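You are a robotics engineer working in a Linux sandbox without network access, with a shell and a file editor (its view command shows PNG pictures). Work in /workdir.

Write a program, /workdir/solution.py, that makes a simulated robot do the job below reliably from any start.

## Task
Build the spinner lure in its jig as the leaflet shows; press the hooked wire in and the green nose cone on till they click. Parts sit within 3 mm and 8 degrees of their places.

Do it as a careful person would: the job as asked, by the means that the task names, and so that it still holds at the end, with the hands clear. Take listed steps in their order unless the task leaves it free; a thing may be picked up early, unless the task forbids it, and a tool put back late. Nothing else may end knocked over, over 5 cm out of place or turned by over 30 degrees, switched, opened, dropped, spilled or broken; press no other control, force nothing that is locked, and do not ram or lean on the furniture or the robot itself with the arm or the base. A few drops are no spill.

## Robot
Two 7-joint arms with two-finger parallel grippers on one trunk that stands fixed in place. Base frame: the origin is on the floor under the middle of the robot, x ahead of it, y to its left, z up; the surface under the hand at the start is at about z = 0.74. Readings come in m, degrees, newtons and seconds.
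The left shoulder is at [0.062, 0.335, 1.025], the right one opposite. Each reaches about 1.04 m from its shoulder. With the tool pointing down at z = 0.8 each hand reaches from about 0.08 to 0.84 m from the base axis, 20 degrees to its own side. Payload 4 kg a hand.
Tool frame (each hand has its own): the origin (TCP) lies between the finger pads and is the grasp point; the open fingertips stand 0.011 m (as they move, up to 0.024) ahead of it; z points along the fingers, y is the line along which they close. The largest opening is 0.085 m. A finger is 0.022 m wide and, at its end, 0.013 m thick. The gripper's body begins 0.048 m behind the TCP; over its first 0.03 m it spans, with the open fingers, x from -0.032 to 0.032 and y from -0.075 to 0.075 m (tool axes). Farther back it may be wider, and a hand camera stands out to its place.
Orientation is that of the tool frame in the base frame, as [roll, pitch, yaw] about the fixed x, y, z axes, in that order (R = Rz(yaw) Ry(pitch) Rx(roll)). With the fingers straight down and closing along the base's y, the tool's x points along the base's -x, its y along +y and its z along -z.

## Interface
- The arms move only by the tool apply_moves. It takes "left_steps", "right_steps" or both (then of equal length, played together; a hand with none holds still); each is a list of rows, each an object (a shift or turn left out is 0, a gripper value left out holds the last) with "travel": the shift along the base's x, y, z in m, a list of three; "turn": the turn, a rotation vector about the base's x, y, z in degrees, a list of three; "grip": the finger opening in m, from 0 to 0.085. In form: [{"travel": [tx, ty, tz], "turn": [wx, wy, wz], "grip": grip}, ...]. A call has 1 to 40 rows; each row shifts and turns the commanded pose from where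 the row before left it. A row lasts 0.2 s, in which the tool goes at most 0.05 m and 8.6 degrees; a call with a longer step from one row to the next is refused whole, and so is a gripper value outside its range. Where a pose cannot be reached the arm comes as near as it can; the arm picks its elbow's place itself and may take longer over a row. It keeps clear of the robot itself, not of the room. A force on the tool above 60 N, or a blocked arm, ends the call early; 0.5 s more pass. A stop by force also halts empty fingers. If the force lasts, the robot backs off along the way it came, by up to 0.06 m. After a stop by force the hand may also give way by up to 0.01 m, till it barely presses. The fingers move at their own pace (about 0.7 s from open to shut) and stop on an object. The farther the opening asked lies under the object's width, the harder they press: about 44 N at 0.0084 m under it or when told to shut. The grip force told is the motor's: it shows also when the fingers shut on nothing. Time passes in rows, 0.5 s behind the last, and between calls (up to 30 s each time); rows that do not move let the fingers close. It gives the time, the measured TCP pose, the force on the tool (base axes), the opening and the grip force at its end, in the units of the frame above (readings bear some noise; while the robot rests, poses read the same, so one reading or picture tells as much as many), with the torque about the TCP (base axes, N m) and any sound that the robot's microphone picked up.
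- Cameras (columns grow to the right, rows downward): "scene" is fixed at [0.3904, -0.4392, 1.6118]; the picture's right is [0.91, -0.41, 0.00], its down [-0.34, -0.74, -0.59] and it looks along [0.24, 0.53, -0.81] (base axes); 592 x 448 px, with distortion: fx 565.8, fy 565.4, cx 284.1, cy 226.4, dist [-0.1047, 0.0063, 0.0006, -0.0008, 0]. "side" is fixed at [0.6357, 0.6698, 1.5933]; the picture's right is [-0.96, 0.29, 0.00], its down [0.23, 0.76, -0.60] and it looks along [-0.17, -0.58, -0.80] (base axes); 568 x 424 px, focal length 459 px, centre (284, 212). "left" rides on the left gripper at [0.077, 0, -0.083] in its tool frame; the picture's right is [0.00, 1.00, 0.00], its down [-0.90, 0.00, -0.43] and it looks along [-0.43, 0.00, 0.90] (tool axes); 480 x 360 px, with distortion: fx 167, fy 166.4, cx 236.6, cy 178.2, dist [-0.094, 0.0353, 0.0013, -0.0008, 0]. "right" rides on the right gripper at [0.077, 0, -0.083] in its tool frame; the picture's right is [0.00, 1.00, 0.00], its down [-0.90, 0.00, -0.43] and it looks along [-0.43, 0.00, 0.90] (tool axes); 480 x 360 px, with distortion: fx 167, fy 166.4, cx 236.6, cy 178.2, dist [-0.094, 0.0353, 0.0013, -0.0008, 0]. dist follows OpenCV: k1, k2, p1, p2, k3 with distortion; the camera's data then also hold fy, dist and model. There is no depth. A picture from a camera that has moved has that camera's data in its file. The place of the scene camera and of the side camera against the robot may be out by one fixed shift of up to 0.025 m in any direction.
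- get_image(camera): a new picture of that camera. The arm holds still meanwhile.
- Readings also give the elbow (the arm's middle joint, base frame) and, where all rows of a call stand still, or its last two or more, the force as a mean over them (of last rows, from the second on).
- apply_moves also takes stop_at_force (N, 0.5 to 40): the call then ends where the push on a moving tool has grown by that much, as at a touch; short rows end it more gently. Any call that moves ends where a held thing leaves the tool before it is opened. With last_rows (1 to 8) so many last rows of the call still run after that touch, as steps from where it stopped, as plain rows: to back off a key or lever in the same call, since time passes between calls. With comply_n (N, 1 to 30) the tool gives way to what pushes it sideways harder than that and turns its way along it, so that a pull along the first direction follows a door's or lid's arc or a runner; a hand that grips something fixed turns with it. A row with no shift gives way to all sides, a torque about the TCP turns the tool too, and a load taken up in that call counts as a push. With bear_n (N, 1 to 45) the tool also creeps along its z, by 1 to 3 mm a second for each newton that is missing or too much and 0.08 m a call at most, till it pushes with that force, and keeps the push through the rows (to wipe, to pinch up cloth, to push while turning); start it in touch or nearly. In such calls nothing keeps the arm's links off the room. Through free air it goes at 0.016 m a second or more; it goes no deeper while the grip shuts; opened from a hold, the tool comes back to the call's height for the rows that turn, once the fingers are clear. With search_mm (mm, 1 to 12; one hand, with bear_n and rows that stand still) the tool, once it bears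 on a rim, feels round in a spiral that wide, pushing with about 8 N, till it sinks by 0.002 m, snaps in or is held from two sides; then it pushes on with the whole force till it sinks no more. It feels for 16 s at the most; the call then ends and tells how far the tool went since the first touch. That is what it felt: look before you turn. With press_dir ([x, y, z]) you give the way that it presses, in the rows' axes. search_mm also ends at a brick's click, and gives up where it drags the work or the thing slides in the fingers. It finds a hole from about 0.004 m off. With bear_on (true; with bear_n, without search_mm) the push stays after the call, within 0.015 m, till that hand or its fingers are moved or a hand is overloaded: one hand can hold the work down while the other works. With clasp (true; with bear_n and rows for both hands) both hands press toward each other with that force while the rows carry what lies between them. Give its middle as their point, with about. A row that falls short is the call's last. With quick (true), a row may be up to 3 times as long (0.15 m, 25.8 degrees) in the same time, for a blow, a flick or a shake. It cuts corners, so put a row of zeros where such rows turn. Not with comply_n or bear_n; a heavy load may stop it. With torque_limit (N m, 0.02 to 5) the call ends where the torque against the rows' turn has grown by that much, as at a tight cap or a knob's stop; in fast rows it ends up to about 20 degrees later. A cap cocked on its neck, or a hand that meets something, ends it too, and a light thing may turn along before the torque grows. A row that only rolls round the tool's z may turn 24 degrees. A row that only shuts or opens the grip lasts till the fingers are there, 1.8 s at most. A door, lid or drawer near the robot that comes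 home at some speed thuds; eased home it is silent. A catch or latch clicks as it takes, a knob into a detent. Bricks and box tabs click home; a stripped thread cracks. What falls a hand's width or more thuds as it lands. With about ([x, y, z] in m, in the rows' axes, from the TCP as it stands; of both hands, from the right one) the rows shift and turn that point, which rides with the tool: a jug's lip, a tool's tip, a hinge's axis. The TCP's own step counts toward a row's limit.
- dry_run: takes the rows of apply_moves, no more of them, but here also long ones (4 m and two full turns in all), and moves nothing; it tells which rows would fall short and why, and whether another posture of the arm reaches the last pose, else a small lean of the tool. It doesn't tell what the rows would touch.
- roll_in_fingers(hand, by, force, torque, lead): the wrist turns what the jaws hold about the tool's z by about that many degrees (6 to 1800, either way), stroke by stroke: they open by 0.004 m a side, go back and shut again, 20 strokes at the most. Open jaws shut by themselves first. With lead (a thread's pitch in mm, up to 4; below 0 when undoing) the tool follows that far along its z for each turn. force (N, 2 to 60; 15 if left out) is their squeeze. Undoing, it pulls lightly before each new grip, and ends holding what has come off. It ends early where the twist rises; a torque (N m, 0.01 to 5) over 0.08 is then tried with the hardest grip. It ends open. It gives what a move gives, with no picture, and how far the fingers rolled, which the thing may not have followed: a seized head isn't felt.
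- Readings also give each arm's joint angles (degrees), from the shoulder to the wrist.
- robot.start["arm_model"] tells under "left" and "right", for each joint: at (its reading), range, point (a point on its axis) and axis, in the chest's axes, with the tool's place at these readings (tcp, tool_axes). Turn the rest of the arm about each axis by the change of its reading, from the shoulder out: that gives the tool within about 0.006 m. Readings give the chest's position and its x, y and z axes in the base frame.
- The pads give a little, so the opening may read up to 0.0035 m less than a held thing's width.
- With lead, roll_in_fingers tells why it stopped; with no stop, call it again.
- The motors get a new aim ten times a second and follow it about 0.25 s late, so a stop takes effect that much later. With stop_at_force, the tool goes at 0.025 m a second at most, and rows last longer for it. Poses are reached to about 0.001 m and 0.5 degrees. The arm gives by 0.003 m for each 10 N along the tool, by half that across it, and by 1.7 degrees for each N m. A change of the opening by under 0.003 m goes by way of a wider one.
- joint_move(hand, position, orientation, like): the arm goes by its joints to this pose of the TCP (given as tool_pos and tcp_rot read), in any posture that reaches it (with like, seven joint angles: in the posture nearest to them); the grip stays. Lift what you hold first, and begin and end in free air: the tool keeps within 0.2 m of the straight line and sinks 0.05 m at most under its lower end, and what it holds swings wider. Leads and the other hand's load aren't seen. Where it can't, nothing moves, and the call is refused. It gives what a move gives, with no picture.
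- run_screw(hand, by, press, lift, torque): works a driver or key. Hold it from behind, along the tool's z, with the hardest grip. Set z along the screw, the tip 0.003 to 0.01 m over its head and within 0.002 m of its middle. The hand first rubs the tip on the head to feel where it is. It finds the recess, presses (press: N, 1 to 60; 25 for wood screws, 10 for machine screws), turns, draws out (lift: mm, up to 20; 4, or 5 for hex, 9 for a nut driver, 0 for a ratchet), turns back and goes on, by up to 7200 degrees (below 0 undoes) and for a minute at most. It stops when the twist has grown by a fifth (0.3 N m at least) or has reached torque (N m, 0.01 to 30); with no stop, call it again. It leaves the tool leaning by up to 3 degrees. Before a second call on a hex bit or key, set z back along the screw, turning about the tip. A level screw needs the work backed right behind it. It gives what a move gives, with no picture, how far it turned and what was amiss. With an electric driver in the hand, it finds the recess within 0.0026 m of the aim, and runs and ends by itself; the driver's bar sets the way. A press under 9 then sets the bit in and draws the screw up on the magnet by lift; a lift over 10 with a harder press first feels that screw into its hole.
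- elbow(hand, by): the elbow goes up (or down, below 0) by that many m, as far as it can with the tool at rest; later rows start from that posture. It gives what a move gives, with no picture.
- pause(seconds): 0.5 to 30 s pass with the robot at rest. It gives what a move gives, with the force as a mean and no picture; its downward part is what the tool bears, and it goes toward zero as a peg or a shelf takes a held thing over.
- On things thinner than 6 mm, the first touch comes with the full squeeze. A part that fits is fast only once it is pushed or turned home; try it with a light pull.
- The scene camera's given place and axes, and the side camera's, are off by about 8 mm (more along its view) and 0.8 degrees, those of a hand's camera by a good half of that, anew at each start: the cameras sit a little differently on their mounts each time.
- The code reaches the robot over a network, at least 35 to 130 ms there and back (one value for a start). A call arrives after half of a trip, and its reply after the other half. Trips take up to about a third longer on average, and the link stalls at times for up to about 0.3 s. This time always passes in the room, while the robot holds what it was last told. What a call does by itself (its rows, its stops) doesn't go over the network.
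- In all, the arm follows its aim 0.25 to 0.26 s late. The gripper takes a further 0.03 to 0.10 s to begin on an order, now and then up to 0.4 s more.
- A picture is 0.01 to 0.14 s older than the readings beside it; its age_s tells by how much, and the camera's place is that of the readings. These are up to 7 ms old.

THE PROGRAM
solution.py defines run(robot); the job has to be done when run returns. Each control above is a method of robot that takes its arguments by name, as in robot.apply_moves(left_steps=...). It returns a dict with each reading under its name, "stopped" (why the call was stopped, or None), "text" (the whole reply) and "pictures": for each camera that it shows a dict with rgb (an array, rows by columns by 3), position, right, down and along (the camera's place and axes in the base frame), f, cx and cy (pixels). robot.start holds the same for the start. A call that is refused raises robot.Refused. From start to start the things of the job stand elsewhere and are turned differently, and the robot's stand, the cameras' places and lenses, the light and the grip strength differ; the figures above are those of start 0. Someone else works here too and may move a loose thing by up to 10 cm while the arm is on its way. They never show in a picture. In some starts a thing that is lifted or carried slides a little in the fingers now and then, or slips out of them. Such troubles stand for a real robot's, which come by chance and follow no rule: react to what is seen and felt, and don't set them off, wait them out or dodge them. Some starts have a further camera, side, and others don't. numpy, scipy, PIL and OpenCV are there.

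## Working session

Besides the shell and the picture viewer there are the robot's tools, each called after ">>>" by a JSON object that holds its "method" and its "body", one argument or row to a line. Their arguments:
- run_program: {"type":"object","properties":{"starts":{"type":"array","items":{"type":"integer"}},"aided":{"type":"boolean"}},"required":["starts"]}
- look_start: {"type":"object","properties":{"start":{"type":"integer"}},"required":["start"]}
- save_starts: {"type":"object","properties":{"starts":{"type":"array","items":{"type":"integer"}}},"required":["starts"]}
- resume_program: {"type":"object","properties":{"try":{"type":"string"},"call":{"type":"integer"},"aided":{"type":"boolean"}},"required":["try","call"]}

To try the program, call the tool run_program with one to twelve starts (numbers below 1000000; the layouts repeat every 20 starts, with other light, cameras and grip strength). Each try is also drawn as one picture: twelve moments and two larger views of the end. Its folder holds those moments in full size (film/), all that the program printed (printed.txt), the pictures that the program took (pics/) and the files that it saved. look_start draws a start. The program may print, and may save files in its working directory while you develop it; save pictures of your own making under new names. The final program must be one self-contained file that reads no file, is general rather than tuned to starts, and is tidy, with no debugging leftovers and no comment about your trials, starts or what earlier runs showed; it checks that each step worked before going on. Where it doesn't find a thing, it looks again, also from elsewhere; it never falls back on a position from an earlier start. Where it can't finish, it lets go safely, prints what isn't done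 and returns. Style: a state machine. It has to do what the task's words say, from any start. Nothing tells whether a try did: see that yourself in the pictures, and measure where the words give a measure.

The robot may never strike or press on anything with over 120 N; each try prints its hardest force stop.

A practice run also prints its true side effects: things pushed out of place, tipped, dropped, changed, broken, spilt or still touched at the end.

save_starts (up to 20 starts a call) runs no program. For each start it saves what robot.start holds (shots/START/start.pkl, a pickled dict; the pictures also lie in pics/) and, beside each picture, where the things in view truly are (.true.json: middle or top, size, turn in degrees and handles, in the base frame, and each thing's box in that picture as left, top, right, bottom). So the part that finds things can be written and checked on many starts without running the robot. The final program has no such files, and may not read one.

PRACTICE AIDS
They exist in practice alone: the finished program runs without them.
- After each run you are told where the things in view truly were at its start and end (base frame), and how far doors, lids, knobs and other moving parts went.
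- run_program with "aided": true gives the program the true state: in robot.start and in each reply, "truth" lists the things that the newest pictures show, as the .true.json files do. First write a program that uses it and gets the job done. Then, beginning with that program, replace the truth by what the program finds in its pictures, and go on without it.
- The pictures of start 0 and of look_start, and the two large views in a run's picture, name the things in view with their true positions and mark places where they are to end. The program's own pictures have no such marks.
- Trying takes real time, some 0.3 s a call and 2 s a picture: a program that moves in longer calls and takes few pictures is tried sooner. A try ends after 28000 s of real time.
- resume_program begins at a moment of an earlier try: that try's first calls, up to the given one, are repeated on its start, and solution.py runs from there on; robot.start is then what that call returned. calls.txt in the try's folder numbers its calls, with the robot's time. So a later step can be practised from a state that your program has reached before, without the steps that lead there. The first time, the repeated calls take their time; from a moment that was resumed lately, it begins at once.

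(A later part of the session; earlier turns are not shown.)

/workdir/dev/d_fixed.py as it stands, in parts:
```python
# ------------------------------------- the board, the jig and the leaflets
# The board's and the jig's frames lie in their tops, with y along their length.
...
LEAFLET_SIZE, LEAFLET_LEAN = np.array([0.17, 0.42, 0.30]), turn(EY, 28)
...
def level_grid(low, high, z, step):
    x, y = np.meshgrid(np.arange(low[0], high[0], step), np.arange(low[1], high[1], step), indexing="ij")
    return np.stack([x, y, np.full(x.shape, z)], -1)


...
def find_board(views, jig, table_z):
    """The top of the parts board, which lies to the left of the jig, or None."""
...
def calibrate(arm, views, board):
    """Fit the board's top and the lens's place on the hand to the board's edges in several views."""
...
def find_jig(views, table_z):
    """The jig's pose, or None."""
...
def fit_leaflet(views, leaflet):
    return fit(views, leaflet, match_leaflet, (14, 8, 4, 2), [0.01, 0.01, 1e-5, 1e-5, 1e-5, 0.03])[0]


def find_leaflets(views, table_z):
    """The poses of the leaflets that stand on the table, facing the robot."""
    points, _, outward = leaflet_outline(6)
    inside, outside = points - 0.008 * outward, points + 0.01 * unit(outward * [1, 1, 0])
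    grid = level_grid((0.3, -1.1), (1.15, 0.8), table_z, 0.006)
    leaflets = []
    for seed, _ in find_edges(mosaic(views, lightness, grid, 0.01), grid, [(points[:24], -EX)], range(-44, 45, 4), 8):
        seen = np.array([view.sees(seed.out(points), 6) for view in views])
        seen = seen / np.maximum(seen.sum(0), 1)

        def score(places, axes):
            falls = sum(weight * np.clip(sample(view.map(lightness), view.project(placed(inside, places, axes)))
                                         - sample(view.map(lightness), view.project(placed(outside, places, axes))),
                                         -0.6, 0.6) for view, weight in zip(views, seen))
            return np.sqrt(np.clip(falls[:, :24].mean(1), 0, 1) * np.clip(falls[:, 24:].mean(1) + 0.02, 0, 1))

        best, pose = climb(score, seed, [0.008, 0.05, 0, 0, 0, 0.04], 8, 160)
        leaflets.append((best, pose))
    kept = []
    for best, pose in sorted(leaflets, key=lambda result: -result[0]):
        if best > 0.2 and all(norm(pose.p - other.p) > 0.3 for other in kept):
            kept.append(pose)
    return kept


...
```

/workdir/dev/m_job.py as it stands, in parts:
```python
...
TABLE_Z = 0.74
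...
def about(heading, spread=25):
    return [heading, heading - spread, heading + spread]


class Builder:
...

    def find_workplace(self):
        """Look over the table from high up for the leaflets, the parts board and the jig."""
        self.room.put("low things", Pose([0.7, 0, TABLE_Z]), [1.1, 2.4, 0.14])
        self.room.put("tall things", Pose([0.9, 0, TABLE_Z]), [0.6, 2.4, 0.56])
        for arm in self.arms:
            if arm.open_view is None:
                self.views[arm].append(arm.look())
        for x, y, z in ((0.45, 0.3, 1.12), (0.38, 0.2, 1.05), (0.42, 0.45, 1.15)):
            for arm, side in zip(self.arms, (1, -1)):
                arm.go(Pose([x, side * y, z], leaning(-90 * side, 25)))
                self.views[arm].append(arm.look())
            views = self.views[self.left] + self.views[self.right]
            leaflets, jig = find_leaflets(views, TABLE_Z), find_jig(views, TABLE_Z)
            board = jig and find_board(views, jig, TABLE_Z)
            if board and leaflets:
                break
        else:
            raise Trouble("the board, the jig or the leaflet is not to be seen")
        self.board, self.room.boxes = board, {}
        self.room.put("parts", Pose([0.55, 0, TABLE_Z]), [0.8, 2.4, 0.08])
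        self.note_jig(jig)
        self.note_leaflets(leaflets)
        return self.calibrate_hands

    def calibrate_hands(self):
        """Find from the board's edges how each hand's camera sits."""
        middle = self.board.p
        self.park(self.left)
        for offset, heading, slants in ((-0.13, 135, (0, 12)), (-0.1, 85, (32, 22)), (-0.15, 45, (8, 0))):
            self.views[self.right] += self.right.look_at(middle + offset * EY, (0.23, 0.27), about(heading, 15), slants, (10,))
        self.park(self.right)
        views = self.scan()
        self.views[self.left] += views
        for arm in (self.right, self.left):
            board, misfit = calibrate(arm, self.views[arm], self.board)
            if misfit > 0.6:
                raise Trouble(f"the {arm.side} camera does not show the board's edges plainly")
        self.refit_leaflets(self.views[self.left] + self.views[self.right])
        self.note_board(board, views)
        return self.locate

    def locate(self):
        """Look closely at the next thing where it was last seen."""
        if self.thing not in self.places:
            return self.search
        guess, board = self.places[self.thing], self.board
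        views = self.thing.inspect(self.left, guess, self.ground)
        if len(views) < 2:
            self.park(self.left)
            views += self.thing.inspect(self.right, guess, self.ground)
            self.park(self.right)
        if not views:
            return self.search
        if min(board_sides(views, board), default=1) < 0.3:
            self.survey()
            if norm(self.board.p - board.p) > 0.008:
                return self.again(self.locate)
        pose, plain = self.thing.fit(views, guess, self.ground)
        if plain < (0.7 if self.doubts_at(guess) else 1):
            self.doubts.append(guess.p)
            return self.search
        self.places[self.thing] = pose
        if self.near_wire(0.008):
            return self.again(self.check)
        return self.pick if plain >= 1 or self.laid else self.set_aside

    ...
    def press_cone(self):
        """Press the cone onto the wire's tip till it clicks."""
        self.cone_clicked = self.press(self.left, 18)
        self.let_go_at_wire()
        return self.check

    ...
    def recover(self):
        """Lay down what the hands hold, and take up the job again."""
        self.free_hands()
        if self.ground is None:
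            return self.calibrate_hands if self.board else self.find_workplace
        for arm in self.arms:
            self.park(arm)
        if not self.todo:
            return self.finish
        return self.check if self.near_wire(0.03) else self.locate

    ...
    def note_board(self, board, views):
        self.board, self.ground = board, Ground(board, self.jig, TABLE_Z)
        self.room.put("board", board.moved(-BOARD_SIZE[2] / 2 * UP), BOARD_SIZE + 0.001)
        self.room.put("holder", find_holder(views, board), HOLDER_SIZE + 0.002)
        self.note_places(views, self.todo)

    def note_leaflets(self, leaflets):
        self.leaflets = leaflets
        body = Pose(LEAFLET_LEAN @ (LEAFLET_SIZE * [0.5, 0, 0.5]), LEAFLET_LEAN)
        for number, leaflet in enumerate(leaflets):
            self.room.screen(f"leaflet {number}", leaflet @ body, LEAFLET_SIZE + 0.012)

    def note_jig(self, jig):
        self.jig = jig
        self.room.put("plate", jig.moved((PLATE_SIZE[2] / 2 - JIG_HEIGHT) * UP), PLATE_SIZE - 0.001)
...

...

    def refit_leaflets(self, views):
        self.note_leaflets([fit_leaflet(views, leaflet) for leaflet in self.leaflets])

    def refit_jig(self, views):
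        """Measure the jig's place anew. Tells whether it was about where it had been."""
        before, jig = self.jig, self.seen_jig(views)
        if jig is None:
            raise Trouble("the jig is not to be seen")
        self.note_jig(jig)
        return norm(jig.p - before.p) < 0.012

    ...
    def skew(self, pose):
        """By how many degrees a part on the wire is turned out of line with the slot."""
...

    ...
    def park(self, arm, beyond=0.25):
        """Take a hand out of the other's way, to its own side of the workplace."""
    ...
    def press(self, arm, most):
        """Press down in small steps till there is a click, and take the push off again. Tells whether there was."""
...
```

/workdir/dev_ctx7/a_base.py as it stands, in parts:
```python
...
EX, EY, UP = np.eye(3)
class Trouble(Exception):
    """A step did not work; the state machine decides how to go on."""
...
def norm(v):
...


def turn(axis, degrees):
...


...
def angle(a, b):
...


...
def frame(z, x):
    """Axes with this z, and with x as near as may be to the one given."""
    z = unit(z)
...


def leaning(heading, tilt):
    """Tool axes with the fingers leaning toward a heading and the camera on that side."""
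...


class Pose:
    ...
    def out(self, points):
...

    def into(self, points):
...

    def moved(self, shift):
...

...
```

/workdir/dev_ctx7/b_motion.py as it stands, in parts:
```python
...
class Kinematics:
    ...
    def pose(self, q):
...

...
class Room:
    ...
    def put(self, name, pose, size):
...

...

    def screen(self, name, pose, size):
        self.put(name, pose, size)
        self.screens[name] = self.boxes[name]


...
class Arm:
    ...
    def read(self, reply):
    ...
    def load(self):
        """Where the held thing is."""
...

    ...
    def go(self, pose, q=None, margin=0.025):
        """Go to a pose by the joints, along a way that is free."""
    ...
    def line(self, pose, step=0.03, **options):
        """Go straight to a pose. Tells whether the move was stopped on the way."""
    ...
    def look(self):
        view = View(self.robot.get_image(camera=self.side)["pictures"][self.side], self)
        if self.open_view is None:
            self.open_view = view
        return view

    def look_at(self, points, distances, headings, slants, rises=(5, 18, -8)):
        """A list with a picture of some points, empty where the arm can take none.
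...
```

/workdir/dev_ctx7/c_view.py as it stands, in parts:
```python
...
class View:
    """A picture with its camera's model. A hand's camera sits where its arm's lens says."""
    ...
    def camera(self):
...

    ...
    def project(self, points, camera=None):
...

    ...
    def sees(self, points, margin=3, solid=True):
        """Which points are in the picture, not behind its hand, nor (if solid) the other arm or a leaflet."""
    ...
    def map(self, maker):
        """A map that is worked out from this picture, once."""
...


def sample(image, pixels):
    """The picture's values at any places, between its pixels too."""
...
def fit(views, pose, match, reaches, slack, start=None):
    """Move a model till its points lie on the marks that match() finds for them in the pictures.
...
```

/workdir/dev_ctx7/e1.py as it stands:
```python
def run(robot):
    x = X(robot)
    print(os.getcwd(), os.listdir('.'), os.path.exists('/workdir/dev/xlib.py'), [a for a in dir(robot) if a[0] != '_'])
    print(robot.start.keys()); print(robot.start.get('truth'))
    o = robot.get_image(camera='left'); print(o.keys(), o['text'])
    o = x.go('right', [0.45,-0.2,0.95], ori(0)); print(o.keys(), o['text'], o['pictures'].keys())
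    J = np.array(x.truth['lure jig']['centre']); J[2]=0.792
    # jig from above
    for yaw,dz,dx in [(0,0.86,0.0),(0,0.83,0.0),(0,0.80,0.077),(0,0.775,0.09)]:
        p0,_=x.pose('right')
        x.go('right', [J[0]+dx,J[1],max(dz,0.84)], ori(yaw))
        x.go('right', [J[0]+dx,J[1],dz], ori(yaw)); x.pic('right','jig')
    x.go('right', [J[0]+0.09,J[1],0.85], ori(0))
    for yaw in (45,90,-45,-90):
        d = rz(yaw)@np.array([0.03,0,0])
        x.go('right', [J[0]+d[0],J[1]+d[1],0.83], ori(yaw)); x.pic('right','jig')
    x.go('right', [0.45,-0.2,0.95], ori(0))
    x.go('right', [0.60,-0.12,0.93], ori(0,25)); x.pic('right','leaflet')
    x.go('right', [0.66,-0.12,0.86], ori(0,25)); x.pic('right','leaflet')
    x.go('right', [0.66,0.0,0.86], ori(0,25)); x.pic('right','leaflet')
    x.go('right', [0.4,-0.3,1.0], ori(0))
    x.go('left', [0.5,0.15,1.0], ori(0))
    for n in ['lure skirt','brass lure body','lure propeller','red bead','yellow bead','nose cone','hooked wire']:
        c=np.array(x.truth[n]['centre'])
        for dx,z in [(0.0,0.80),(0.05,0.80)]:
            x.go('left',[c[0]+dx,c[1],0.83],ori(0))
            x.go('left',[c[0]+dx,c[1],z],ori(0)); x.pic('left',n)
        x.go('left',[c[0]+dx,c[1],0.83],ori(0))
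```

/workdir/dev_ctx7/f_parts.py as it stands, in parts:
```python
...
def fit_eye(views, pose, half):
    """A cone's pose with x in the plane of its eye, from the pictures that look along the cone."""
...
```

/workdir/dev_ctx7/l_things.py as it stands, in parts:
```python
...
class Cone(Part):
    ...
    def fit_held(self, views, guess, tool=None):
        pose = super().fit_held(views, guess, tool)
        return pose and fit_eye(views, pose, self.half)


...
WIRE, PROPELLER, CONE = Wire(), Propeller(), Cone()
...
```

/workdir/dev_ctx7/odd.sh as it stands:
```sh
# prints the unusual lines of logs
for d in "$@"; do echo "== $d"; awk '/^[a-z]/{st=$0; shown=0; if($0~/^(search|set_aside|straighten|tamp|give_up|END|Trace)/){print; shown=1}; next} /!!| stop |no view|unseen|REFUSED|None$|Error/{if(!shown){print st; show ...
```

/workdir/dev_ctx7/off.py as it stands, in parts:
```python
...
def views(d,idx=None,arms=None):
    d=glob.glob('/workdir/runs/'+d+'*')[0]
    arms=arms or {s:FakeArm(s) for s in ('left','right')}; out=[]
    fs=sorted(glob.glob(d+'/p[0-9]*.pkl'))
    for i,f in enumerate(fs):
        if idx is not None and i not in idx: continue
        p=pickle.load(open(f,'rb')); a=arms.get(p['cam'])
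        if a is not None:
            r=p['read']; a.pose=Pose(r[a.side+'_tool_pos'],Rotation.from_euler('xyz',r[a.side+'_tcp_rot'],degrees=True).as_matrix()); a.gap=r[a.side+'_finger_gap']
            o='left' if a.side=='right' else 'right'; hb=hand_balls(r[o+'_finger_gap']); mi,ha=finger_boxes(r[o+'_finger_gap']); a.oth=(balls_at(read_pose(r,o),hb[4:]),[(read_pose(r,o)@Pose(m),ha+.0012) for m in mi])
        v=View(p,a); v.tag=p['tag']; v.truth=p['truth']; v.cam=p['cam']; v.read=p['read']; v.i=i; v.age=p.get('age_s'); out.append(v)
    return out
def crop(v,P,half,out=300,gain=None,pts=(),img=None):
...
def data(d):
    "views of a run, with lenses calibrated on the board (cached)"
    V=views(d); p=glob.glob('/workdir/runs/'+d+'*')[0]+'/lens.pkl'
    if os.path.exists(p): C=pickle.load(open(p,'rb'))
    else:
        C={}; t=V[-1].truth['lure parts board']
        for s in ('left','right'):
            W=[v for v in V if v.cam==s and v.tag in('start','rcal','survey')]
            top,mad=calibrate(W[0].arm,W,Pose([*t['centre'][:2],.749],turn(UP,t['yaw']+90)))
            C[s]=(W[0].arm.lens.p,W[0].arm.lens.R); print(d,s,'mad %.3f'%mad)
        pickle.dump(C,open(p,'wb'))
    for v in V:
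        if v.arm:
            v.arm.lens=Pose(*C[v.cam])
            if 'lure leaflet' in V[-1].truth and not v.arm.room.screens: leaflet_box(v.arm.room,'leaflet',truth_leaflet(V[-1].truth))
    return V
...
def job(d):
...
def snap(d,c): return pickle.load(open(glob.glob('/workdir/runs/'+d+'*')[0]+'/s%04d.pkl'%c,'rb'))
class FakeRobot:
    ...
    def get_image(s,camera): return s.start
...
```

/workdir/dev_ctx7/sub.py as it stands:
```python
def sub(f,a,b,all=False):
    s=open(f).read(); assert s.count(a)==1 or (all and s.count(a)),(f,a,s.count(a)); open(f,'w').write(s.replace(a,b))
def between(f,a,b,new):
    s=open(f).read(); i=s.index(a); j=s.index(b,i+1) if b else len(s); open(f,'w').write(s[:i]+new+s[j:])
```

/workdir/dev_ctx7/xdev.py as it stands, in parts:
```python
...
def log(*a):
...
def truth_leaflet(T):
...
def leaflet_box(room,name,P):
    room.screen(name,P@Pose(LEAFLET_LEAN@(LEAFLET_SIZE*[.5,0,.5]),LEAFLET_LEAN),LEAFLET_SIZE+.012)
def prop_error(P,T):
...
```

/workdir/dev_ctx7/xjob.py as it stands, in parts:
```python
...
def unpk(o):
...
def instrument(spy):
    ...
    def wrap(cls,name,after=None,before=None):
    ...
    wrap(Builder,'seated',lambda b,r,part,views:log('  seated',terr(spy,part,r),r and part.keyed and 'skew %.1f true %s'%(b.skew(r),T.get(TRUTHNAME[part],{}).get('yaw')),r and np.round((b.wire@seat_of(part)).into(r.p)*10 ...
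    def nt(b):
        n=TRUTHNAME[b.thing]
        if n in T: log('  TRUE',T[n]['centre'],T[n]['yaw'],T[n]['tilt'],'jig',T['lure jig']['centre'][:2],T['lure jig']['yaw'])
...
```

View /tmp/m.png

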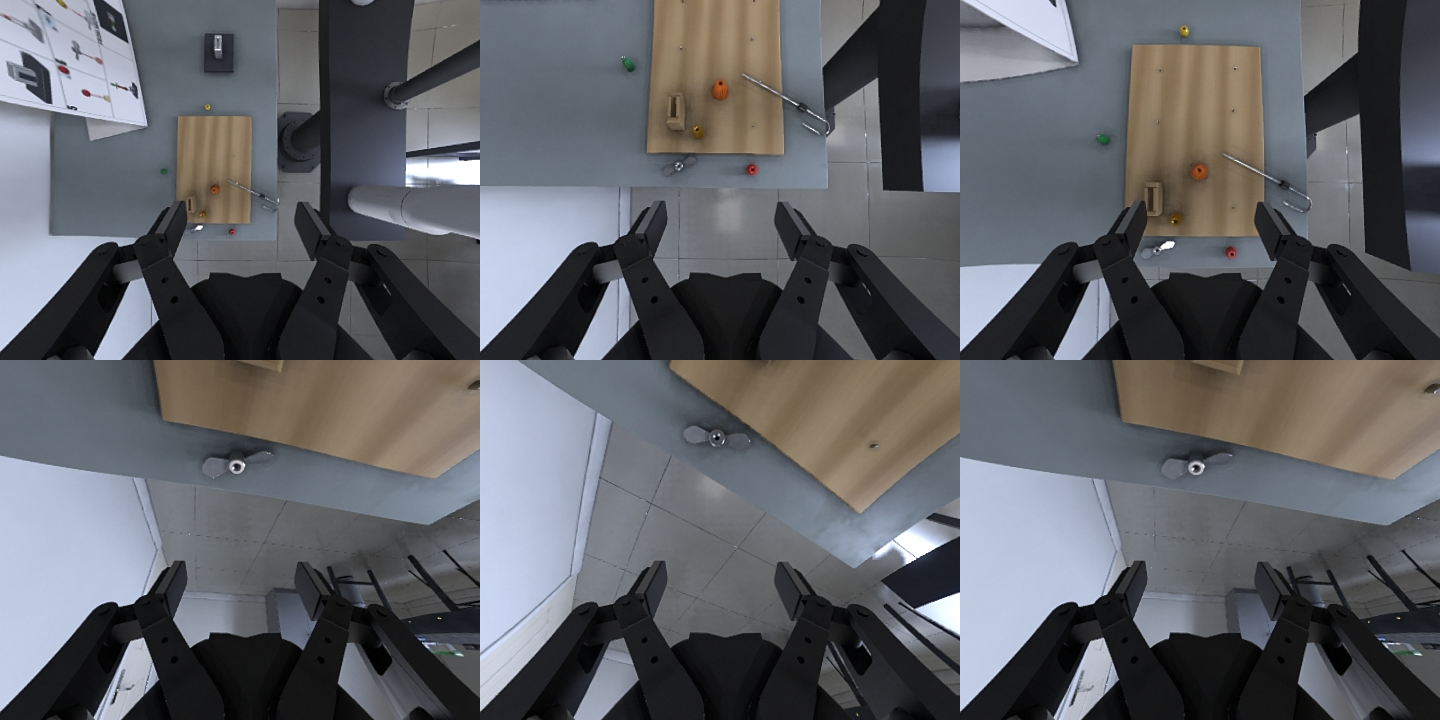

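```bash
cd /workdir/dev; cat > /tmp/a11.py <<'E'
exec(open('/workdir/dev/off.py').read())
def face(views,l):
    _, width, height = LEAFLET_SIZE
    pts=l.out((level_grid((0.05,-.45),(.9,.46),0,.05)[...,:2].reshape(-1,2)@np.array([height*LEAFLET_LEAN[:,2],width*EY])))
    r=[]
    for v in views:
        s=v.sees(pts,4,solid=False)
        if s.sum()>40 and (v.camera.p-l.p)@(l.R@LEAFLET_LEAN[:,0])<-.05:
            r.append(np.mean(sample(v.map(lightness),v.project(pts[s]))>0.3))
    return r
def edges(views,l):
    return fit(views, l, match_leaflet, (14, 8, 4, 2), [0.01, 0.01, 1e-5, 1e-5, 1e-5, 0.03])[1]
for d in sorted(glob.glob('/workdir/runs/02[0-9]_start*')):
    d=os.path.basename(d); dd='/workdir/runs/'+d
    if not os.path.exists(dd+'/s0006.pkl') or d[:3] in('025',): continue
    S=snap(d,6); B=unpk(S['b'])
    if not B.get('leaflets'): continue
    V=views(d,range(12)); T=V[-1].truth; s=''
    for l in B['leaflets']:
        true='lure leaflet' in T and norm(l.p-truth_leaflet(T).p)<.05
        f4,f=face(V[:4],l),face(V,l); s+=' |%s y%.2f %.2f %.2f e%d/%d'%('*'*int(true),l.p[1]-T['lure jig']['centre'][1],min(f4,default=-1),min(f,default=-1),edges(V[:4],l).sum(),edges(V,l).sum())
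    print(d[:3],d[9:],s,flush=True)
E
python3 /tmp/a11.py;  cat /tmp/bash_jobs.1000/60f2ef0f8ac7/stdout
```

```text
026 20  |* y0.03 0.64 0.64 e121/155
026 51  |* y0.23 0.73 0.73 e124/170 | y-0.18 0.81 0.81 e36/36
026 70  |* y0.20 0.43 0.43 e59/74
026 83  |* y0.13 0.64 0.64 e79/163
026 84  |* y0.19 0.55 0.55 e105/127 | y-0.59 0.79 0.79 e31/31
026 85  |* y0.18 0.64 0.64 e100/182
026 87  |* y0.06 0.72 0.72 e119/172
027 51  |* y0.23 0.75 0.75 e126/174 | y-0.18 0.78 0.78 e27/27
027 85  |* y0.18 0.63 0.63 e98/183
027 88  |* y0.09 0.71 0.71 e156/217
027 89  |* y0.17 0.66 0.66 e155/167 | y-0.14 0.71 0.71 e38/38
027 90  |* y0.21 0.43 0.43 e97/169 | y-0.13 0.86 0.86 e30/30
027 91  |* y0.23 0.72 0.72 e159/225 | y-0.61 0.70 0.70 e26/26
028 100  |* y0.03 0.68 0.68 e116/132 | y0.52 0.02 0.00 e25/29
028 85  |* y0.18 0.64 0.64 e100/189
028 92  |* y0.22 0.79 0.72 e122/114 | y-0.59 -1.00 -1.00 e21/21
028 93  |* y0.09 0.84 0.84 e82/146 | y-0.58 0.87 0.87 e24/24 | y-0.18 0.88 0.88 e19/19 | y0.88 0.97 0.97 e42/42
028 94  |* y0.22 0.73 0.71 e126/188 | y-0.59 0.76 0.76 e30/30
028 95  |* y0.17 0.78 0.75 e66/139 | y-0.58 0.88 0.88 e25/25
028 96  |* y0.27 0.79 0.60 e118/110 | y-0.58 0.75 0.75 e40/69
028 97  |* y0.23 0.67 0.67 e122/201 | y-0.20 0.94 0.94 e20/20
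028 98  |* y0.06 0.72 0.72 e102/197
028 99  |* y0.19 0.64 0.64 e97/79 | y-0.59 0.94 0.94 e23/23
011 20  2:0.22/1.1/0.4  [-1.3 -2.8  0. ] -0.5 [-0.  -2.8  0. ] 0.0 10.2
012 20  1:0.22/1.1/0.4  [-1.3 -3.3  0. ] -0.4 [-0.  -3.3  0. ] 0.0 10.1
012 23  *1:0.28/2.5/0.9 2:0.26/1.1/0.4  [ 3.9 -4.  -0. ] 0.7 [6.1 2.8 0. ] 3.0 10.0
012 24  *2:0.22/2.1/0.7  [-0.2 -1.9  0. ] -1.3 [-5.   3.1  0. ] 0.0 9.9
012 26  1:0.22/0.9/0.7  [-1.5  0.8 -0. ] 0.0 [-0.   0.8  0. ] 0.0 9.9
017 20  0:0.23/1.1/0.4 *1:0.23/3.5/0.9  [-1.3 -2.1  0. ] -0.4 [-0.  -2.1  0. ] 0.0 9.8
017 23  *1:0.27/2.4/0.9 2:0.26/1.1/0.4  [ 3.8 -3.8 -0. ] 0.4 [6.1 3.  0. ] 3.0 12.2
017 24  *2:0.21/1.7/0.7  [ 0.5 -1.5  0. ] -0.7 [-5.   3.5  0. ] 0.0 12.5
017 26  1:0.20/0.9/0.7  [-1.5  1.3 -0. ] 0.1 [-0.   1.3  0. ] 0.0 13.6
020 20  2:0.21/1.0/0.4  [-1.5 -3.4  0. ] -0.3 [-0.  -3.4  0. ] 0.0 12.8
020 44  *1:0.24/2.2/0.9  [ 2.  -1.4 -0. ] -0.1 [-0.  -1.4  0. ] 0.0 13.0
020 49  0:0.33/1.2/0.8 *1:0.24/2.5/1.1  [-2.2 -0.4  0. ] 0.2 [-0.  -0.4  0. ] -5.0 11.2
021 52  1:0.28/1.2/0.5  [ 0.  -0.4  0. ] -0.2 [ 4.  -0.2  0. ] 2.0 10.3
021 58  *1:0.25/2.6/0.9  [-3.5  3.1 -0. ] -0.3 [-4.   0.1  0. ] 0.0 10.0
021 65  *0:0.30/2.0/0.7  [ 4.  -1.9 -0. ] -0.9 [-0.   3.1  0. ] 0.0 9.8
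024 70  *0:0.33/1.2/0.8 1:0.22/0.6/0.4  [  8.9 -11.1   0. ] -0.4 [10.  -1.1  0. ] 0.0 9.7
024 73  *1:0.21/1.5/0.9  [-8.5 -8.2  0. ] -0.6 [-5.   1.8  0. ] 0.0 9.7
024 76  0:0.30/1.2/0.6 *1:0.22/3.1/0.9  [-1.3  0.4  0. ] -0.1 [-0.   0.4  0. ] 0.0 9.8
024 79  1:0.20/0.7/0.4  [ 1.3 -0.3  0. ] -0.1 [-5.  -5.3  0. ] 0.0 9.8
025 20  1:0.22/1.1/0.4  [-1.4 -3.4  0. ] -0.3 [-0.  -3.4  0. ] 0.0 9.8
025 70  *0:0.33/1.2/0.8 1:0.22/0.7/0.3  [  8.9 -11.1   0. ] -0.4 [10.  -1.1  0. ] 0.0 9.8
025 80  *1:0.27/3.9/0.9  [ 0.   0.6 -0. ] 0.5 [-0.   0.6  0. ] 0.0 9.6
026 20  0:0.23/1.1/0.4 *1:0.23/3.5/0.9  [-1.3 -2.1  0. ] -0.4 [-0.  -2.1  0. ] 0.0 9.8
026 70  *0:0.33/1.2/0.8 1:0.23/0.6/0.4  [  8.4 -11.2   0. ] -1.1 [10.  -1.2  0. ] 0.0 9.7
026 83  0:0.38/0.9/0.7 *1:0.25/1.6/0.8  [-0.7 -2.5  0. ] -0.6 [ 1.  -0.5  0. ] -2.0 10.0
026 84  *1:0.24/2.8/0.8  [ 1.1  0.8 -0. ] 0.8 [-0.   5.8  0. ] 0.0 9.8
026 85  *1:0.23/2.8/0.8  [-1.7 -1.5 -0. ] 0.0 [-5.  -1.5  0. ] 0.0 9.9
026 86  1:0.23/0.6/0.9 6:0.14/0.8/0.4  [-1.6  4.6  0. ] 0.8 [-0.   4.6  0. ] 0.0 9.9
027 85  *1:0.23/3.1/0.8  [-2.5 -1.5 -0. ] -0.2 [-5.  -1.5  0. ] 0.0 10.0
027 89  0:0.31/1.2/0.5 *1:0.29/3.5/1.0  [-2.1 -3.1  0. ] -0.2 [-5.  -3.1  0. ] -5.0 10.3
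027 90  *1:0.21/2.3/0.9  [-3.9 -0.4  0. ] -0.2 [-0.   4.6  0. ] 0.0 10.0
027 91  *1:0.20/1.8/0.9  [-6.4 -1.7 -0. ] 3.2 [-5.  -1.7  0. ] 0.0 10.2
028 100  0:0.28/0.9/0.3 *1:0.26/3.1/1.0 6:0.11/1.3/0.4  [-6.5  2.  -0. ] -0.1 [-0. -3.  0.] 0.0 9.8
028 92  *4:0.18/2.2/0.8  [-1.7 -1.5  0. ] -1.1 [-1.1  3.5  0. ] 2.0 10.1
028 96  *1:0.23/2.2/1.0 2:0.20/0.7/0.4  [ 9.4 -3.6 -0. ] 0.1 [10.   1.4  0. ] 0.0 11.6
028 98  *1:0.24/2.5/1.0  [1.7 0.9 0. ] 0.2 [ 1.  -2.1  0. ] 0.0 11.2
```

```bash
cd /workdir/dev; cat > /tmp/e.py <<'E'
exec(open('/workdir/dev/sub.py').read())
sub('d_fixed.py','''def find_leaflets(views, table_z):''','''def shows_paper(views, leaflet):
    """Whether a good part of a leaflet's face is light in all pictures that have it in view from the front."""
    _, width, height = LEAFLET_SIZE
    grid = level_grid((0.05, -0.45), (0.9, 0.46), 0, 0.05).reshape(-1, 3)
    face = leaflet.out(grid[:, :2] @ [height * LEAFLET_LEAN[:, 2], width * EY])
    for view in views:
        seen = face[view.sees(face, 4, solid=False)]
        if len(seen) > 40 and leaflet.into(view.camera.p) @ LEAFLET_LEAN[:, 0] < -0.05:
            if np.mean(sample(view.map(lightness), view.project(seen)) > 0.3) < 0.15:
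                return False
    return True


def find_leaflets(views, table_z):''')
sub('d_fixed.py','''        if best > 0.2 and all(norm(pose.p - other.p) > 0.3 for other in kept):''','''        if best > 0.2 and all(norm(pose.p - other.p) > 0.3 for other in kept) and shows_paper(views, pose):''')
between('m_job.py','    def find_workplace(self):','    def locate(self)','''    def find_workplace(self):
        """Look over the table from high up for the leaflets, the jig and the parts board."""
        self.room.put("low things", Pose([0.7, 0, TABLE_Z]), [1.1, 2.4, 0.14])
        self.room.put("tall things", Pose([0.9, 0, TABLE_Z]), [0.6, 2.4, 0.56])
        self.views = {arm: [arm.look()] for arm in self.arms}
        for x, y, z in ((0.45, 0.3, 1.12), (0.38, 0.2, 1.05), (0.42, 0.45, 1.15)):
            for arm, side in zip(self.arms, (1, -1)):
                arm.go(Pose([x, side * y, z], leaning(-90 * side, 25)))
                self.views[arm].append(arm.look())
            views = self.views[self.left] + self.views[self.right]
            self.note_leaflets(find_leaflets(views, TABLE_Z))
            jig = find_jig(views, TABLE_Z)
            self.board = jig and find_board(views, jig, TABLE_Z)
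            if self.board and self.leaflets:
                break
        else:
            raise Trouble("the board, the jig or the leaflet is not to be seen")
        del self.room.boxes["low things"]
        self.room.put("parts", Pose([0.55, 0, TABLE_Z]), [0.8, 2.4, 0.08])
        self.room.put("tall things", Pose([jig.p[0] + 0.52, jig.p[1] - 0.85, TABLE_Z]), [0.6, 1.0, 0.56])
        self.note_jig(jig)
        return self.calibrate_hands

    def calibrate_hands(self):
        """Find from the board's edges how each hand's camera sits."""
        middle = self.board.p
        self.park(self.left)
        for offset, heading, slants in ((-0.13, 135, (0, 12)), (-0.1, 85, (32, 22)), (-0.15, 45, (8, 0))):
            self.views[self.right] += self.right.look_at(middle + offset * EY, (0.23, 0.27), about(heading, 15), slants, (10,))
        self.park(self.right)
        scan = self.scan()
        self.views[self.left] += scan
        for arm in (self.right, self.left):
            board, misfit = calibrate(arm, self.views[arm], self.board)
            if misfit > 0.6:
                raise Trouble(f"the {arm.side} camera does not show the board's edges plainly")
        views = self.views[self.left] + self.views[self.right]
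        self.note_leaflets([fit_leaflet(views, leaflet) for leaflet in self.leaflets])
        self.refit_jig(views)
        self.note_board(board, scan)
        return self.locate

''')
between('m_job.py','    def refit_leaflets(','    def refit_jig(','')
sub('m_job.py','''        self.leaflets = leaflets
        body = Pose(LEAFLET_LEAN @ (LEAFLET_SIZE * [0.5, 0, 0.5]), LEAFLET_LEAN)
        for number, leaflet in enumerate(leaflets):
            self.room.screen(f"leaflet {number}", leaflet @ body, LEAFLET_SIZE + 0.012)
''','''        self.leaflets = leaflets
        body = Pose(LEAFLET_LEAN @ (LEAFLET_SIZE * [0.5, 0, 0.5]), LEAFLET_LEAN)
        self.room.put_screens([leaflet @ body for leaflet in leaflets], LEAFLET_SIZE + 0.012)
''')
sub('b_motion.py','''    def screen(self, name, pose, size):
        self.put(name, pose, size)
        self.screens[name] = self.boxes[name]
''','''    def put_screens(self, poses, size):
        """Replace the boxes that also block the cameras' view."""
        solids = {name: box for name, box in self.boxes.items() if name not in self.screens}
        self.screens = {f"screen {number}": (pose, size / 2) for number, pose in enumerate(poses)}
        self.boxes = solids | self.screens
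''')
sub('m_job.py','''            return self.calibrate_hands if self.board else self.find_workplace''','''            return self.find_workplace''')
sub('b_motion.py','''        view = View(self.robot.get_image(camera=self.side)["pictures"][self.side], self)
        if self.open_view''','''        view = View(self.robot.get_image(camera=self.side)["pictures"][self.side], self)
        if self.open_view''')
sub('m_job.py','''        """Press the cone onto the wire's tip till it clicks."""
        self.cone_clicked = self.press(self.left, 18)
''','''        """Turn the cone's eye into line with the slot, and press the cone onto the wire's tip till it clicks."""
        left = self.left
        cone = fit_eye([left.look()], Pose([*self.wire.p[:2], left.load.p[2]], left.load.R), CONE.half)
        if abs(self.skew(cone)) > 5:
            left.line(Pose(cone.p, turn(UP, -self.skew(cone))) @ left.aim.moved(-cone.p))
        self.cone_clicked = self.press(left, 18)
''')
sub('xdev.py','''    room.screen(name,P@Pose(LEAFLET_LEAN@(LEAFLET_SIZE*[.5,0,.5]),LEAFLET_LEAN),LEAFLET_SIZE+.012)''','''    room.put(name,P@Pose(LEAFLET_LEAN@(LEAFLET_SIZE*[.5,0,.5]),LEAFLET_LEAN),LEAFLET_SIZE+.012); room.screens[name]=room.boxes[name]''')
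sub('xjob.py','''    def nt(b):''','''    wrap(Builder,'skew',lambda b,r,P:spy.tag.startswith('press_cone') and log('  skew %.1f true'%r,T.get('nose cone',{}).get('yaw'),T.get('lure jig',{}).get('yaw')))
    def nt(b):''')
E
python3 /tmp/e.py; grep -n "self.views" m_job.py; python3 --version; grep -h -A0 "load(3).* yaw .*" ../runs/02[0-8]*/log.txt | grep "tilt [0-9/]* yaw" | sed 's/[][]/ /g' | awk '{print $8, $15}' | tr '\n' ';'
```

```text
30:        self.views = {arm: [] for arm in self.arms}
56:        self.views = {arm: [arm.look()] for arm in self.arms}
60:                self.views[arm].append(arm.look())
61:            views = self.views[self.left] + self.views[self.right]
80:            self.views[self.right] += self.right.look_at(middle + offset * EY, (0.23, 0.27), about(heading, 15), slants, (10,))
83:        self.views[self.left] += scan
85:            board, misfit = calibrate(arm, self.views[arm], self.board)
88:        views = self.views[self.left] + self.views[self.right]
Python 3.13.15
-1 -1.;3 -3.;0 -1.;2 -1.;3 18.;-0 -0.;-2 -7.;-4 5.;-3 -1.;2 -0.;0 -1.;1 -3.;0 1.;-1 1.;-4 -14.;-0 1.;-2 2.;0 -0.;0 -12.;-3 2.;-0 2.;-2 0.;0 0.;0 -2.;-3 2.;-1 1.;-2 -0.;1 -1.;-2 2.;-0 12.;2 2.;-3 3.;1 1.;-3 2.;-2 1.;4 -3.;0 0.;1 0.;-1 1.;3 -2.;2 -2.;
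```

```bash
cd /workdir/dev; cat > /tmp/e.py <<'E'
exec(open('/workdir/dev/sub.py').read())
sub('l_things.py','''        return pose and fit_eye(views, pose, self.half)
''','''        seen = pose and fit_eye(views, pose, self.half)
        return Pose(pose.p, frame(pose.z, pose.x + seen.x)) if pose and angle(pose.x, seen.x) < 6 else seen
''')
sub('m_job.py','if abs(self.skew(cone)) > 5:','if abs(self.skew(cone)) > 5.5:')
sub('m_job.py','        self.views = {arm: [] for arm in self.arms}\n','        self.views = {}\n')
E
python3 /tmp/e.py; cd ../runs; W=130 sh ../dev/odd.sh 028_start85 028_start94 028_start97 028_start98 028_start93 028_start95 028_start99
```

```text
== 028_start85
set_aside:hooked wire c31 p14 t85
slide_down:orange skirt c157 p30 t310
    l stop  short 35.9 F [ 1.9  1.4 -0.4] load [ 410.1 -152.6  874.5] 
search:brass body c174 p34 t333
set_aside:propeller c278 p56 t504
search:propeller c307 p59 t552
set_aside:propeller c325 p65 t587
    l stop  short 37.1 F [-0.4 -0.5 -0.6] load [480.   85.3 804.4] in row 1 (left hand): the held thing left the tool; the command
search:propeller c351 p68 t629
  places(3) prop None
locate:propeller c371 p76 t674
    no view left [ 0.414 -0.182  0.76 ] [-180 -160 -140]
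search:propeller c401 p84 t750
search:propeller c424 p90 t802
search:propeller c453 p100 t882
search:propeller c475 p105 t936
locate:propeller c489 p110 t962
    no view left [ 0.424 -0.173  0.76 ] [-180 -160 -140]
    no view left [ 0.421 -0.169  0.767] [-175.    5. -205.]
search:propeller c515 p118 t1031
set_aside:propeller c538 p124 t1086
== 028_start94
hand_over:hooked wire c43 p15 t112
    REFUSED joint_move left it found no way there; nothing moved
search:red bead c195 p39 t373
pick:red bead c214 p44 t414
  !! the left arm was stopped: None
set_aside:propeller c274 p55 t513
  !! the left arm was stopped: stopped (left hand): the held thing left the tool; the commanded pose is now the measured one
search:propeller c294 p58 t562
set_aside:propeller c315 p64 t604
== 028_start97
pick:hooked wire c32 p14 t89
    l stop  short 3.1 F [-0.6  1.6  0.8] load None 
    l stop  short 3.0 F [-0.2  0.9  1.6] load None 
  !! the fingers met something over the hooked wire
hand_over:hooked wire c63 p18 t157
    REFUSED joint_move left it found no way there; nothing moved
slide_down:orange skirt c154 p30 t323
    l stop  short 4.3 F [-1.4 -0.6 -0.1] load [ 510.5 -301.3  842.7] 
pick:brass body c169 p34 t342
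  !! the brass body has left the left hand
search:brass body c188 p37 t376
set_aside:brass body c205 p43 t408
check:brass body c264 p50 t522
    unseen brass body
  seated None None None
straighten:propeller c362 p73 t669
thread:yellow bead c403 p81 t736
  !! the yellow bead cannot be brought over the wire
== 028_start98
pick:brass body c153 p31 t278
  !! the brass body has left the left hand
search:brass body c172 p34 t310
set_aside:brass body c189 p40 t344
    REFUSED joint_move left it found no way there; nothing moved
    REFUSED joint_move left it found no way there; nothing moved
    l stop  short 4.6 F [0.5 0.3 0.3] load [399.4 -72.6 768.4] 
set_aside:red bead c270 p52 t484
    l stop  short 2.7 F [0.6 0.  0.2] load [399.9 -72.8 759.7] 
thread:red bead c308 p56 t560
  !! the red bead has left the left hand
check:red bead c318 p56 t578
    unseen red bead
  seated None None None
    unseen red bead
  seated None None None
search:red bead c332 p63 t606
    no view left [ 0.51  -0.301  0.74 ] [50 25 75]
== 028_start93
calibrate_hands:hooked wire c6 p4 t18
    no view left [0.37  0.12  0.749] [-25 -37 -13]
slide_down:orange skirt c127 p26 t273
    l stop  short 87.0 F [-0.2  0.4 -0.6] load [ 359.  -151.9  925.7] 
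    l stop  short 86.6 F [ 0.  -0.4 -1.1] load [ 359.1 -151.9  925.3] 
    l stop  short 86.3 F [-0.5  1.  -0.4] load [ 359.1 -151.9  925. ] 
== 028_start95
check:brass body c187 p35 t362
    unseen brass body
  seated None None None
straighten:nose cone c382 p76 t641
== 028_start99
check:brass body c181 p35 t345
    unseen brass body
  seated None None None
```

```bash
cd /workdir/runs; grep -n "propeller" -A0 028_start85/log.txt | head -1; sed -n '/^set_aside:propeller c278/,/^pick:propeller c5[6-9]/p' 028_start85/log.txt | sed 's/ cpu[0-9]*//' | cut -c1-130; echo; sed -n '/^pick:red bead c214/,/^thread/p' 028_start94/log.txt | cut -c1-130; sed -n '215,222p' 028_start94/calls.txt; echo; sed -n '/^locate:yellow/,/^check:yell/p' 028_start97/log.txt | cut -c1-130
```

```text
75:locate:propeller c268 p53 t489 cpu50
set_aside:propeller c278 p56 t504
  grasp l cost 3.7 open 23/7 head 158 tilt 0 [19.9 -0.9 26.1]
  gap 0.0 [-0.3 -0.5  0.4]
  laid [-3.3 96.3 10.1] yaw 30 tilt 24/95 lean 24
locate:propeller c298 p57 t538
  at [-3.3 96.3 10.1] yaw 30 tilt 24/95 search
search:propeller c307 p59 t552
  places(3) prop [-2.   1.7  6.8] yaw -4 tilt 39/95
locate:propeller c314 p62 t570
  at [-0.4  2.2  0.5] yaw -2 tilt 87/95 pick
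pick:propeller c325 p65 t587
set_aside:propeller c325 p65 t587
  grasp l cost 5.9 open 21/5 head -22 tilt 14 [-21.   -0.4  22.7]
  gap 1.0 [0.4 1.1 0.9]
    l stop  short 37.1 F [-0.4 -0.5 -0.6] load [480.   85.3 804.4] in row 1 (left hand): the held thing left the tool; the command
  laid [32.4 40.3  3.8] yaw 11 tilt 158/85 lean 158
locate:propeller c342 p66 t618
  at [32.4 40.3  3.8] yaw 11 tilt 158/85 search
search:propeller c351 p68 t629
  places(3) prop None
  places(5) prop [ -32.8 -227.2    4.5] yaw -14 tilt 16/85 | yell [ 0.8 -0.7  1. ] tilt 0/0 | nose [-0.1 -0.3 -0.9] tilt 0/0 yaw -
locate:propeller c371 p76 t674
    no view left [ 0.414 -0.182  0.76 ] [-180 -160 -140]
  places(5) prop [ -32.8 -227.2    4.5] yaw -14 tilt 16/85 | yell [ 0.8 -0.5  1.4] tilt 0/0 | nose [-0.1 -0.1 -0.2] tilt 0/0 yaw -
  at [ -32.8 -227.2    4.5] yaw -14 tilt 16/85 search
search:propeller c401 p84 t750
  places(3) prop [ 1.9  8.2 -6.6] yaw -1 tilt 75/85
locate:propeller c411 p87 t780
  at [ 1.9  8.2 -6.6] yaw -1 tilt 75/85 search
search:propeller c424 p90 t802
  places(3) prop [ -37.3 -256.4   -1.9] yaw -20 tilt 24/85
locate:propeller c433 p93 t832
  places(5) prop [ -37.3 -256.4   -1.9] yaw -20 tilt 24/85 | yell [ 0.8 -0.4  0.9] tilt 0/0 | nose [-0.2 -0.4 -0.8] tilt 0/0 yaw -
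  at [ -37.3 -256.4   -1.9] yaw -20 tilt 24/85 search
search:propeller c453 p100 t882
  places(3) prop [ 2.1 10.3 -7.1] yaw 1 tilt 72/85
locate:propeller c467 p103 t921
  at [ 2.1 10.3 -7.1] yaw 1 tilt 72/85 search
search:propeller c475 p105 t936
  places(5) prop [ -23.2 -217.6    4.3] yaw -33 tilt 66/85 | yell [ 0.8 -0.5  1.1] tilt 0/0 | nose [-0.3 -0.1 -0.3] tilt 0/0 yaw -
locate:propeller c489 p110 t962
    no view left [ 0.424 -0.173  0.76 ] [-180 -160 -140]
    no view left [ 0.421 -0.169  0.767] [-175.    5. -205.]
  places(5) prop [ -28.2 -244.3  -11.6] yaw -20 tilt 7/85 | yell [ 1.  -0.7  1.6] tilt 0/0 | nose [-0.3 -0.2 -0.6] tilt 0/0 yaw -3
  at [ -28.2 -244.3  -11.6] yaw -20 tilt 7/85 search
search:propeller c515 p118 t1031
  places(3) prop [ 0.5  4.2 -3. ] yaw -1 tilt 75/85
locate:propeller c525 p121 t1065
  at [ 0.2  0.7 -0.4] yaw 0 tilt 89/85 pick
pick:propeller c538 p124 t1086
set_aside:propeller c538 p124 t1086
  grasp l cost 5.4 open 23/7 head 129 tilt 0 [-20.9  -0.8  21.5]
  gap 1.3 [-0.4  0.6  0.6]
  laid [2.  0.4 4.1] yaw 7 tilt 158/0 lean 158
locate:propeller c560 p125 t1122
  at [-0.6 -0.3  0. ] yaw -0 tilt 0/0 pick
pick:propeller c567 p127 t1132

pick:red bead c214 p44 t414 cpu46
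  grasp l cost 0.0 open 34/18 head -60 tilt 38 [-6.9 -0.  19.5]
  !! the left arm was stopped: None
recover:red bead c216 p44 t421 cpu46
locate:red bead c218 p44 t427 cpu46
  at [-0.3  0.2  0.5] tilt 0/0 pick
pick:red bead c224 p46 t442 cpu47
  grasp l cost 0.0 open 34/18 head -90 tilt 38 [-6.9 -0.  19.5]
  gap 17.5 [-0.4  0.1  0.2]
thread:red bead c236 p47 t461 cpu48
215 415.6 s apply_moves
216 420.7 s joint_move
217 424.0 s joint_move
218 426.8 s joint_move
219 428.1 s apply_moves
220 436.6 s joint_move
221 436.6 s get_image
222 439.6 s joint_move

locate:yellow bead c377 p75 t692 cpu73
  at [ 0.1 -0.2  0.5] tilt 0/0 pick
pick:yellow bead c382 p77 t701 cpu75
  grasp l cost 0.2 open 32/16 head -105 tilt 38 [-7.6 -0.  20.2]
  gap 15.4 [0.2 0.  0.7]
thread:yellow bead c390 p78 t716 cpu76
  shaft 3 [0.7 0.4 0. ] dir 0.2 tilt 0.0 roll 0
  load(3) [-0.  -0.1 -0.2] tilt 45/0 moved [-0.2 -0.3 -0.1] [-1. 46. -1.] gap 15.4
thread:yellow bead c403 p81 t736 cpu77
  !! the yellow bead cannot be brought over the wire
recover:yellow bead c403 p81 t736 cpu77
  laid [-0.1  0.5 -0.5] tilt 3/45 lean 3
locate:yellow bead c415 p81 t762 cpu77
  at [-0.6 -0.2 -0.9] tilt 46/45 pick
pick:yellow bead c426 p84 t780 cpu79
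  grasp l cost 1.0 open 32/16 head -101 tilt 4 [-7.2  0.  19.8]
  gap 15.5 [0.  0.7 0.6]
thread:yellow bead c440 p85 t797 cpu79
  shaft 3 [0.7 0.3 0. ] dir 0.1 tilt 0.0 roll 0
  load(3) [-0.2 -0.6  0.4] tilt 0/7 moved [-0.2 -0.  -0.7] [ 0.  0. -0.] gap 15.5
    felt [ 510.4 -302.   914. ] [0.5 0.3 1.7] ('stopped in row 1 (left hand): it sank and bears again, or is held from two sides; 
slide_down:yellow bead c460 p88 t825 cpu80
check:yellow bead c463 p88 t829 cpu80
```

```bash
cd /workdir/dev; cat g_propeller.py; cat > /tmp/a12.py <<'E'
exec(open('/workdir/dev/off.py').read())
V=job('028_start85')
for v in V:
    if v.i in (58,64,67,75,76,83,90,99,109,117,123): print(v.i,v.tag,v.truth['lure propeller']['centre'],v.truth['lure propeller']['yaw'],v.truth['lure propeller']['tilt'])
W=[v for v in V if v.i in (76,77,78,82,83,110,111,122)]
cv2.imwrite('/tmp/m.png',np.vstack([np.hstack([crop(v,v.truth['lure propeller']['centre'],.06,300) for v in W[i:i+4]]) for i in (0,4)])[...,::-1])
E
python3 /tmp/a12.py
```

```text
# -------------------------------------------------------------- the propeller
# Its frame has x along the blades.

HUB_RADIUS, HUB_HALF = 0.006, 0.007
BLADE_MIDDLE, BLADE_TIP, BLADE_PITCH = 0.021, 0.0283, 28


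def blade_outline():
    """Points round the edges of both blades, with their tangents."""
    half = np.array([(8, 4.2), (11, 5.2), (14, 6.2), (17, 7.1), (20, 7.8), (23, 6.7), (25.6, 4.9), (27.5, 2.3)]) * MM
    flat = np.vstack([half, (BLADE_TIP, 0), half[::-1] * [1, -1]])
    blade = np.column_stack([flat, np.zeros(len(flat))]) @ turn(EX, BLADE_PITCH).T
    tangents = unit(np.gradient(blade, axis=0))
    return np.vstack([blade, blade * [-1, -1, 1]]), np.vstack([tangents, tangents * [-1, -1, 1]])


BLADE_POINTS, BLADE_TANGENTS = blade_outline()
CIRCLE = np.array([level(a) for a in range(0, 360, 30)])
SECTIONS = np.eye(8)[[0] * 6 + [1] * 5 + [2] * 6 + [3] * 6 + [4] * 5 + [5] * 6
                     + [6, 6, 7, 7, 7, 6] * 2 + [6, 7, 7] * 2 + [7] * 6]


def edge_field(rgb):
    """For each pixel, how plainly an edge runs there, as a vector at twice the angle of its normal."""
    smooth = blur(rgb, 0.6)
    dx, dy = (cv2.Scharr(smooth, -1, *order) / 32 for order in ((1, 0), (0, 1)))
    field = np.stack([np.mean(dx * dx - dy * dy, -1), np.mean(2 * dx * dy, -1)], -1)
    field /= (blur(smooth.mean(-1), 2)[..., None] + 20) ** 2
    field /= norm(field)[..., None] + 0.035 ** 2
    grey = np.clip((0.5 - np.ptp(smooth, axis=-1) / (smooth.max(-1) + 10)) / 0.2, 0, 1)
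    return field * ndimage.maximum_filter(grey, 3)[..., None]


def propeller_outline(eye, places, axes):
    """The edges that an eye sees of the propeller at many poses: points and tangents in its frame."""
    toward = unit(np.einsum("ni,nij->nj", eye - places, axes))
    face, aside = np.outer(np.sign(toward[:, 2]) * HUB_HALF, UP)[:, None], unit(np.cross(UP, toward))[:, None]
    flank = [side * HUB_RADIUS * aside + z * UP for side in (-1, 1) for z in (-0.004, 0, 0.004)]
    points = np.concatenate([BLADE_POINTS + 0 * face, face + HUB_RADIUS * CIRCLE, face * 0.65 + 0.0023 * CIRCLE[::2],
                             *flank], 1)
    return points, np.vstack([BLADE_TANGENTS, np.cross(UP, CIRCLE), np.cross(UP, CIRCLE[::2]), np.tile(UP, (6, 1))])


def propeller_score(views, pose):
    """A measure, for poses near the given one, of how well the pictures show the propeller there."""
    seen = [view.sees(pose.out(propeller_outline(view.camera.p, pose.p[None], pose.R[None])[0][0]), 2)
            * min(view.scale(pose.p) / 1000, 1.5) for view in views]
    weights = np.sum(seen, 0) @ SECTIONS + 1

    def score(places, axes):
        total = np.zeros((len(places), len(weights)))
        for view, weight in zip(views, seen):
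            if weight.any():
                outline = propeller_outline(view.camera.p, places, axes)
                total += along_field(view, edge_field, *outline, places, axes) * weight @ SECTIONS
        return overall((total + 0.2) / weights)

    return score


def propeller_likeness(views, pose):
    return distinctness(propeller_score(views, pose), pose, 0.014 * EX)


def fit_propeller(views, pose, shift=0.002, lean=5, roll=8):
    """The propeller's pose near a guess, and how well the pictures bear it out."""
    spread = np.r_[shift * np.ones(3), np.radians([roll, lean, lean])]
    _, pose = climb(propeller_score(views, pose), pose, spread, 7, 160)
    _, pose = climb(propeller_score(views, pose), pose, spread / 3, 7, 120)
    return (pose if pose.z[2] > 0 else pose @ Pose([0, 0, 0], turn(EX, 180))), propeller_likeness(views, pose)


def find_propeller(views, ground):
    """Look for the propeller where it lies: two blade outlines and a hub's."""
    step = 0.0015
    grid = ground.grid(0.012, step)
    field, count = 0, 0.3
    for view in views:
        seen = view.sees(grid, 5) * np.clip(view.scale(grid) / 800, 0, 1) ** 2
        field, count = field + seen[..., None] * edge_field(sample(view.rgb, view.project(grid))), count + seen
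    field = blur((field / count[..., None]).astype(np.float32), 0.8)
    rows, columns = field.shape[:2]
    field = np.pad(field, ((22, 22), (22, 22), (0, 0))).transpose(2, 0, 1).copy()

    def response(points, tangents):
        cells = np.round(points[:, :2] / step).astype(int) + 22
        total = sum(a * field[0, r:r + rows, c:c + columns] + b * field[1, r:r + rows, c:c + columns]
                    for (r, c), (a, b) in zip(cells, doubled(tangents[:, 1::-1]).tolist()))
        return cv2.dilate(np.clip(total / len(points), 0, 1), np.ones((3, 3)))

    points, tangents = propeller_outline(UP, np.zeros((1, 3)), np.eye(3)[None])
    headings = np.arange(0, 180, 10)
    scores = np.array([np.prod([response(points[0, section] @ turn(UP, h).T, tangents[section] @ turn(UP, h).T) + 0.04
                                for section in SECTIONS.T > 0], 0) for h in headings])
    results = []
    for row, column in summits(blur(scores.max(0), 1), 8, 7):
        start = Pose(grid[row, column], turn(UP, headings[scores[:, row, column].argmax()]))
        near = [view for view in views if view.sees(start.p[None])[0]]
        for roll in (0, 45, -45, 90):
            pose = start @ Pose([0, 0, 0], turn(EX, roll))
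            _, pose = climb(propeller_score(near, pose), pose, [0.002, 0.002, 0.003, 0.25, 0.12, 0.12], 4, 100)
            results.append((propeller_likeness(near, pose), pose))
    results.sort(key=lambda result: -result[0])
    return max((fit_propeller(views, pose) for _, pose in results[:3]), key=lambda result: result[1], default=(None, 0))


58 locate:propeller [0.453, 0.019, 0.747] 160.0 95
64 locate:propeller [0.453, 0.019, 0.747] 160.0 95
67 locate:propeller [0.447, 0.045, 0.756] 129.0 85
75 search:propeller [0.447, 0.045, 0.756] 129.0 85
76 locate:propeller [0.447, 0.045, 0.756] 129.0 85
83 locate:propeller [0.447, 0.045, 0.756] 129.0 85
90 search:propeller [0.447, 0.045, 0.756] 129.0 85
99 locate:propeller [0.447, 0.045, 0.756] 129.0 85
109 search:propeller [0.447, 0.045, 0.756] 129.0 85
117 locate:propeller [0.447, 0.045, 0.756] 129.0 85
123 locate:propeller [0.447, 0.045, 0.756] 129.0 85
```

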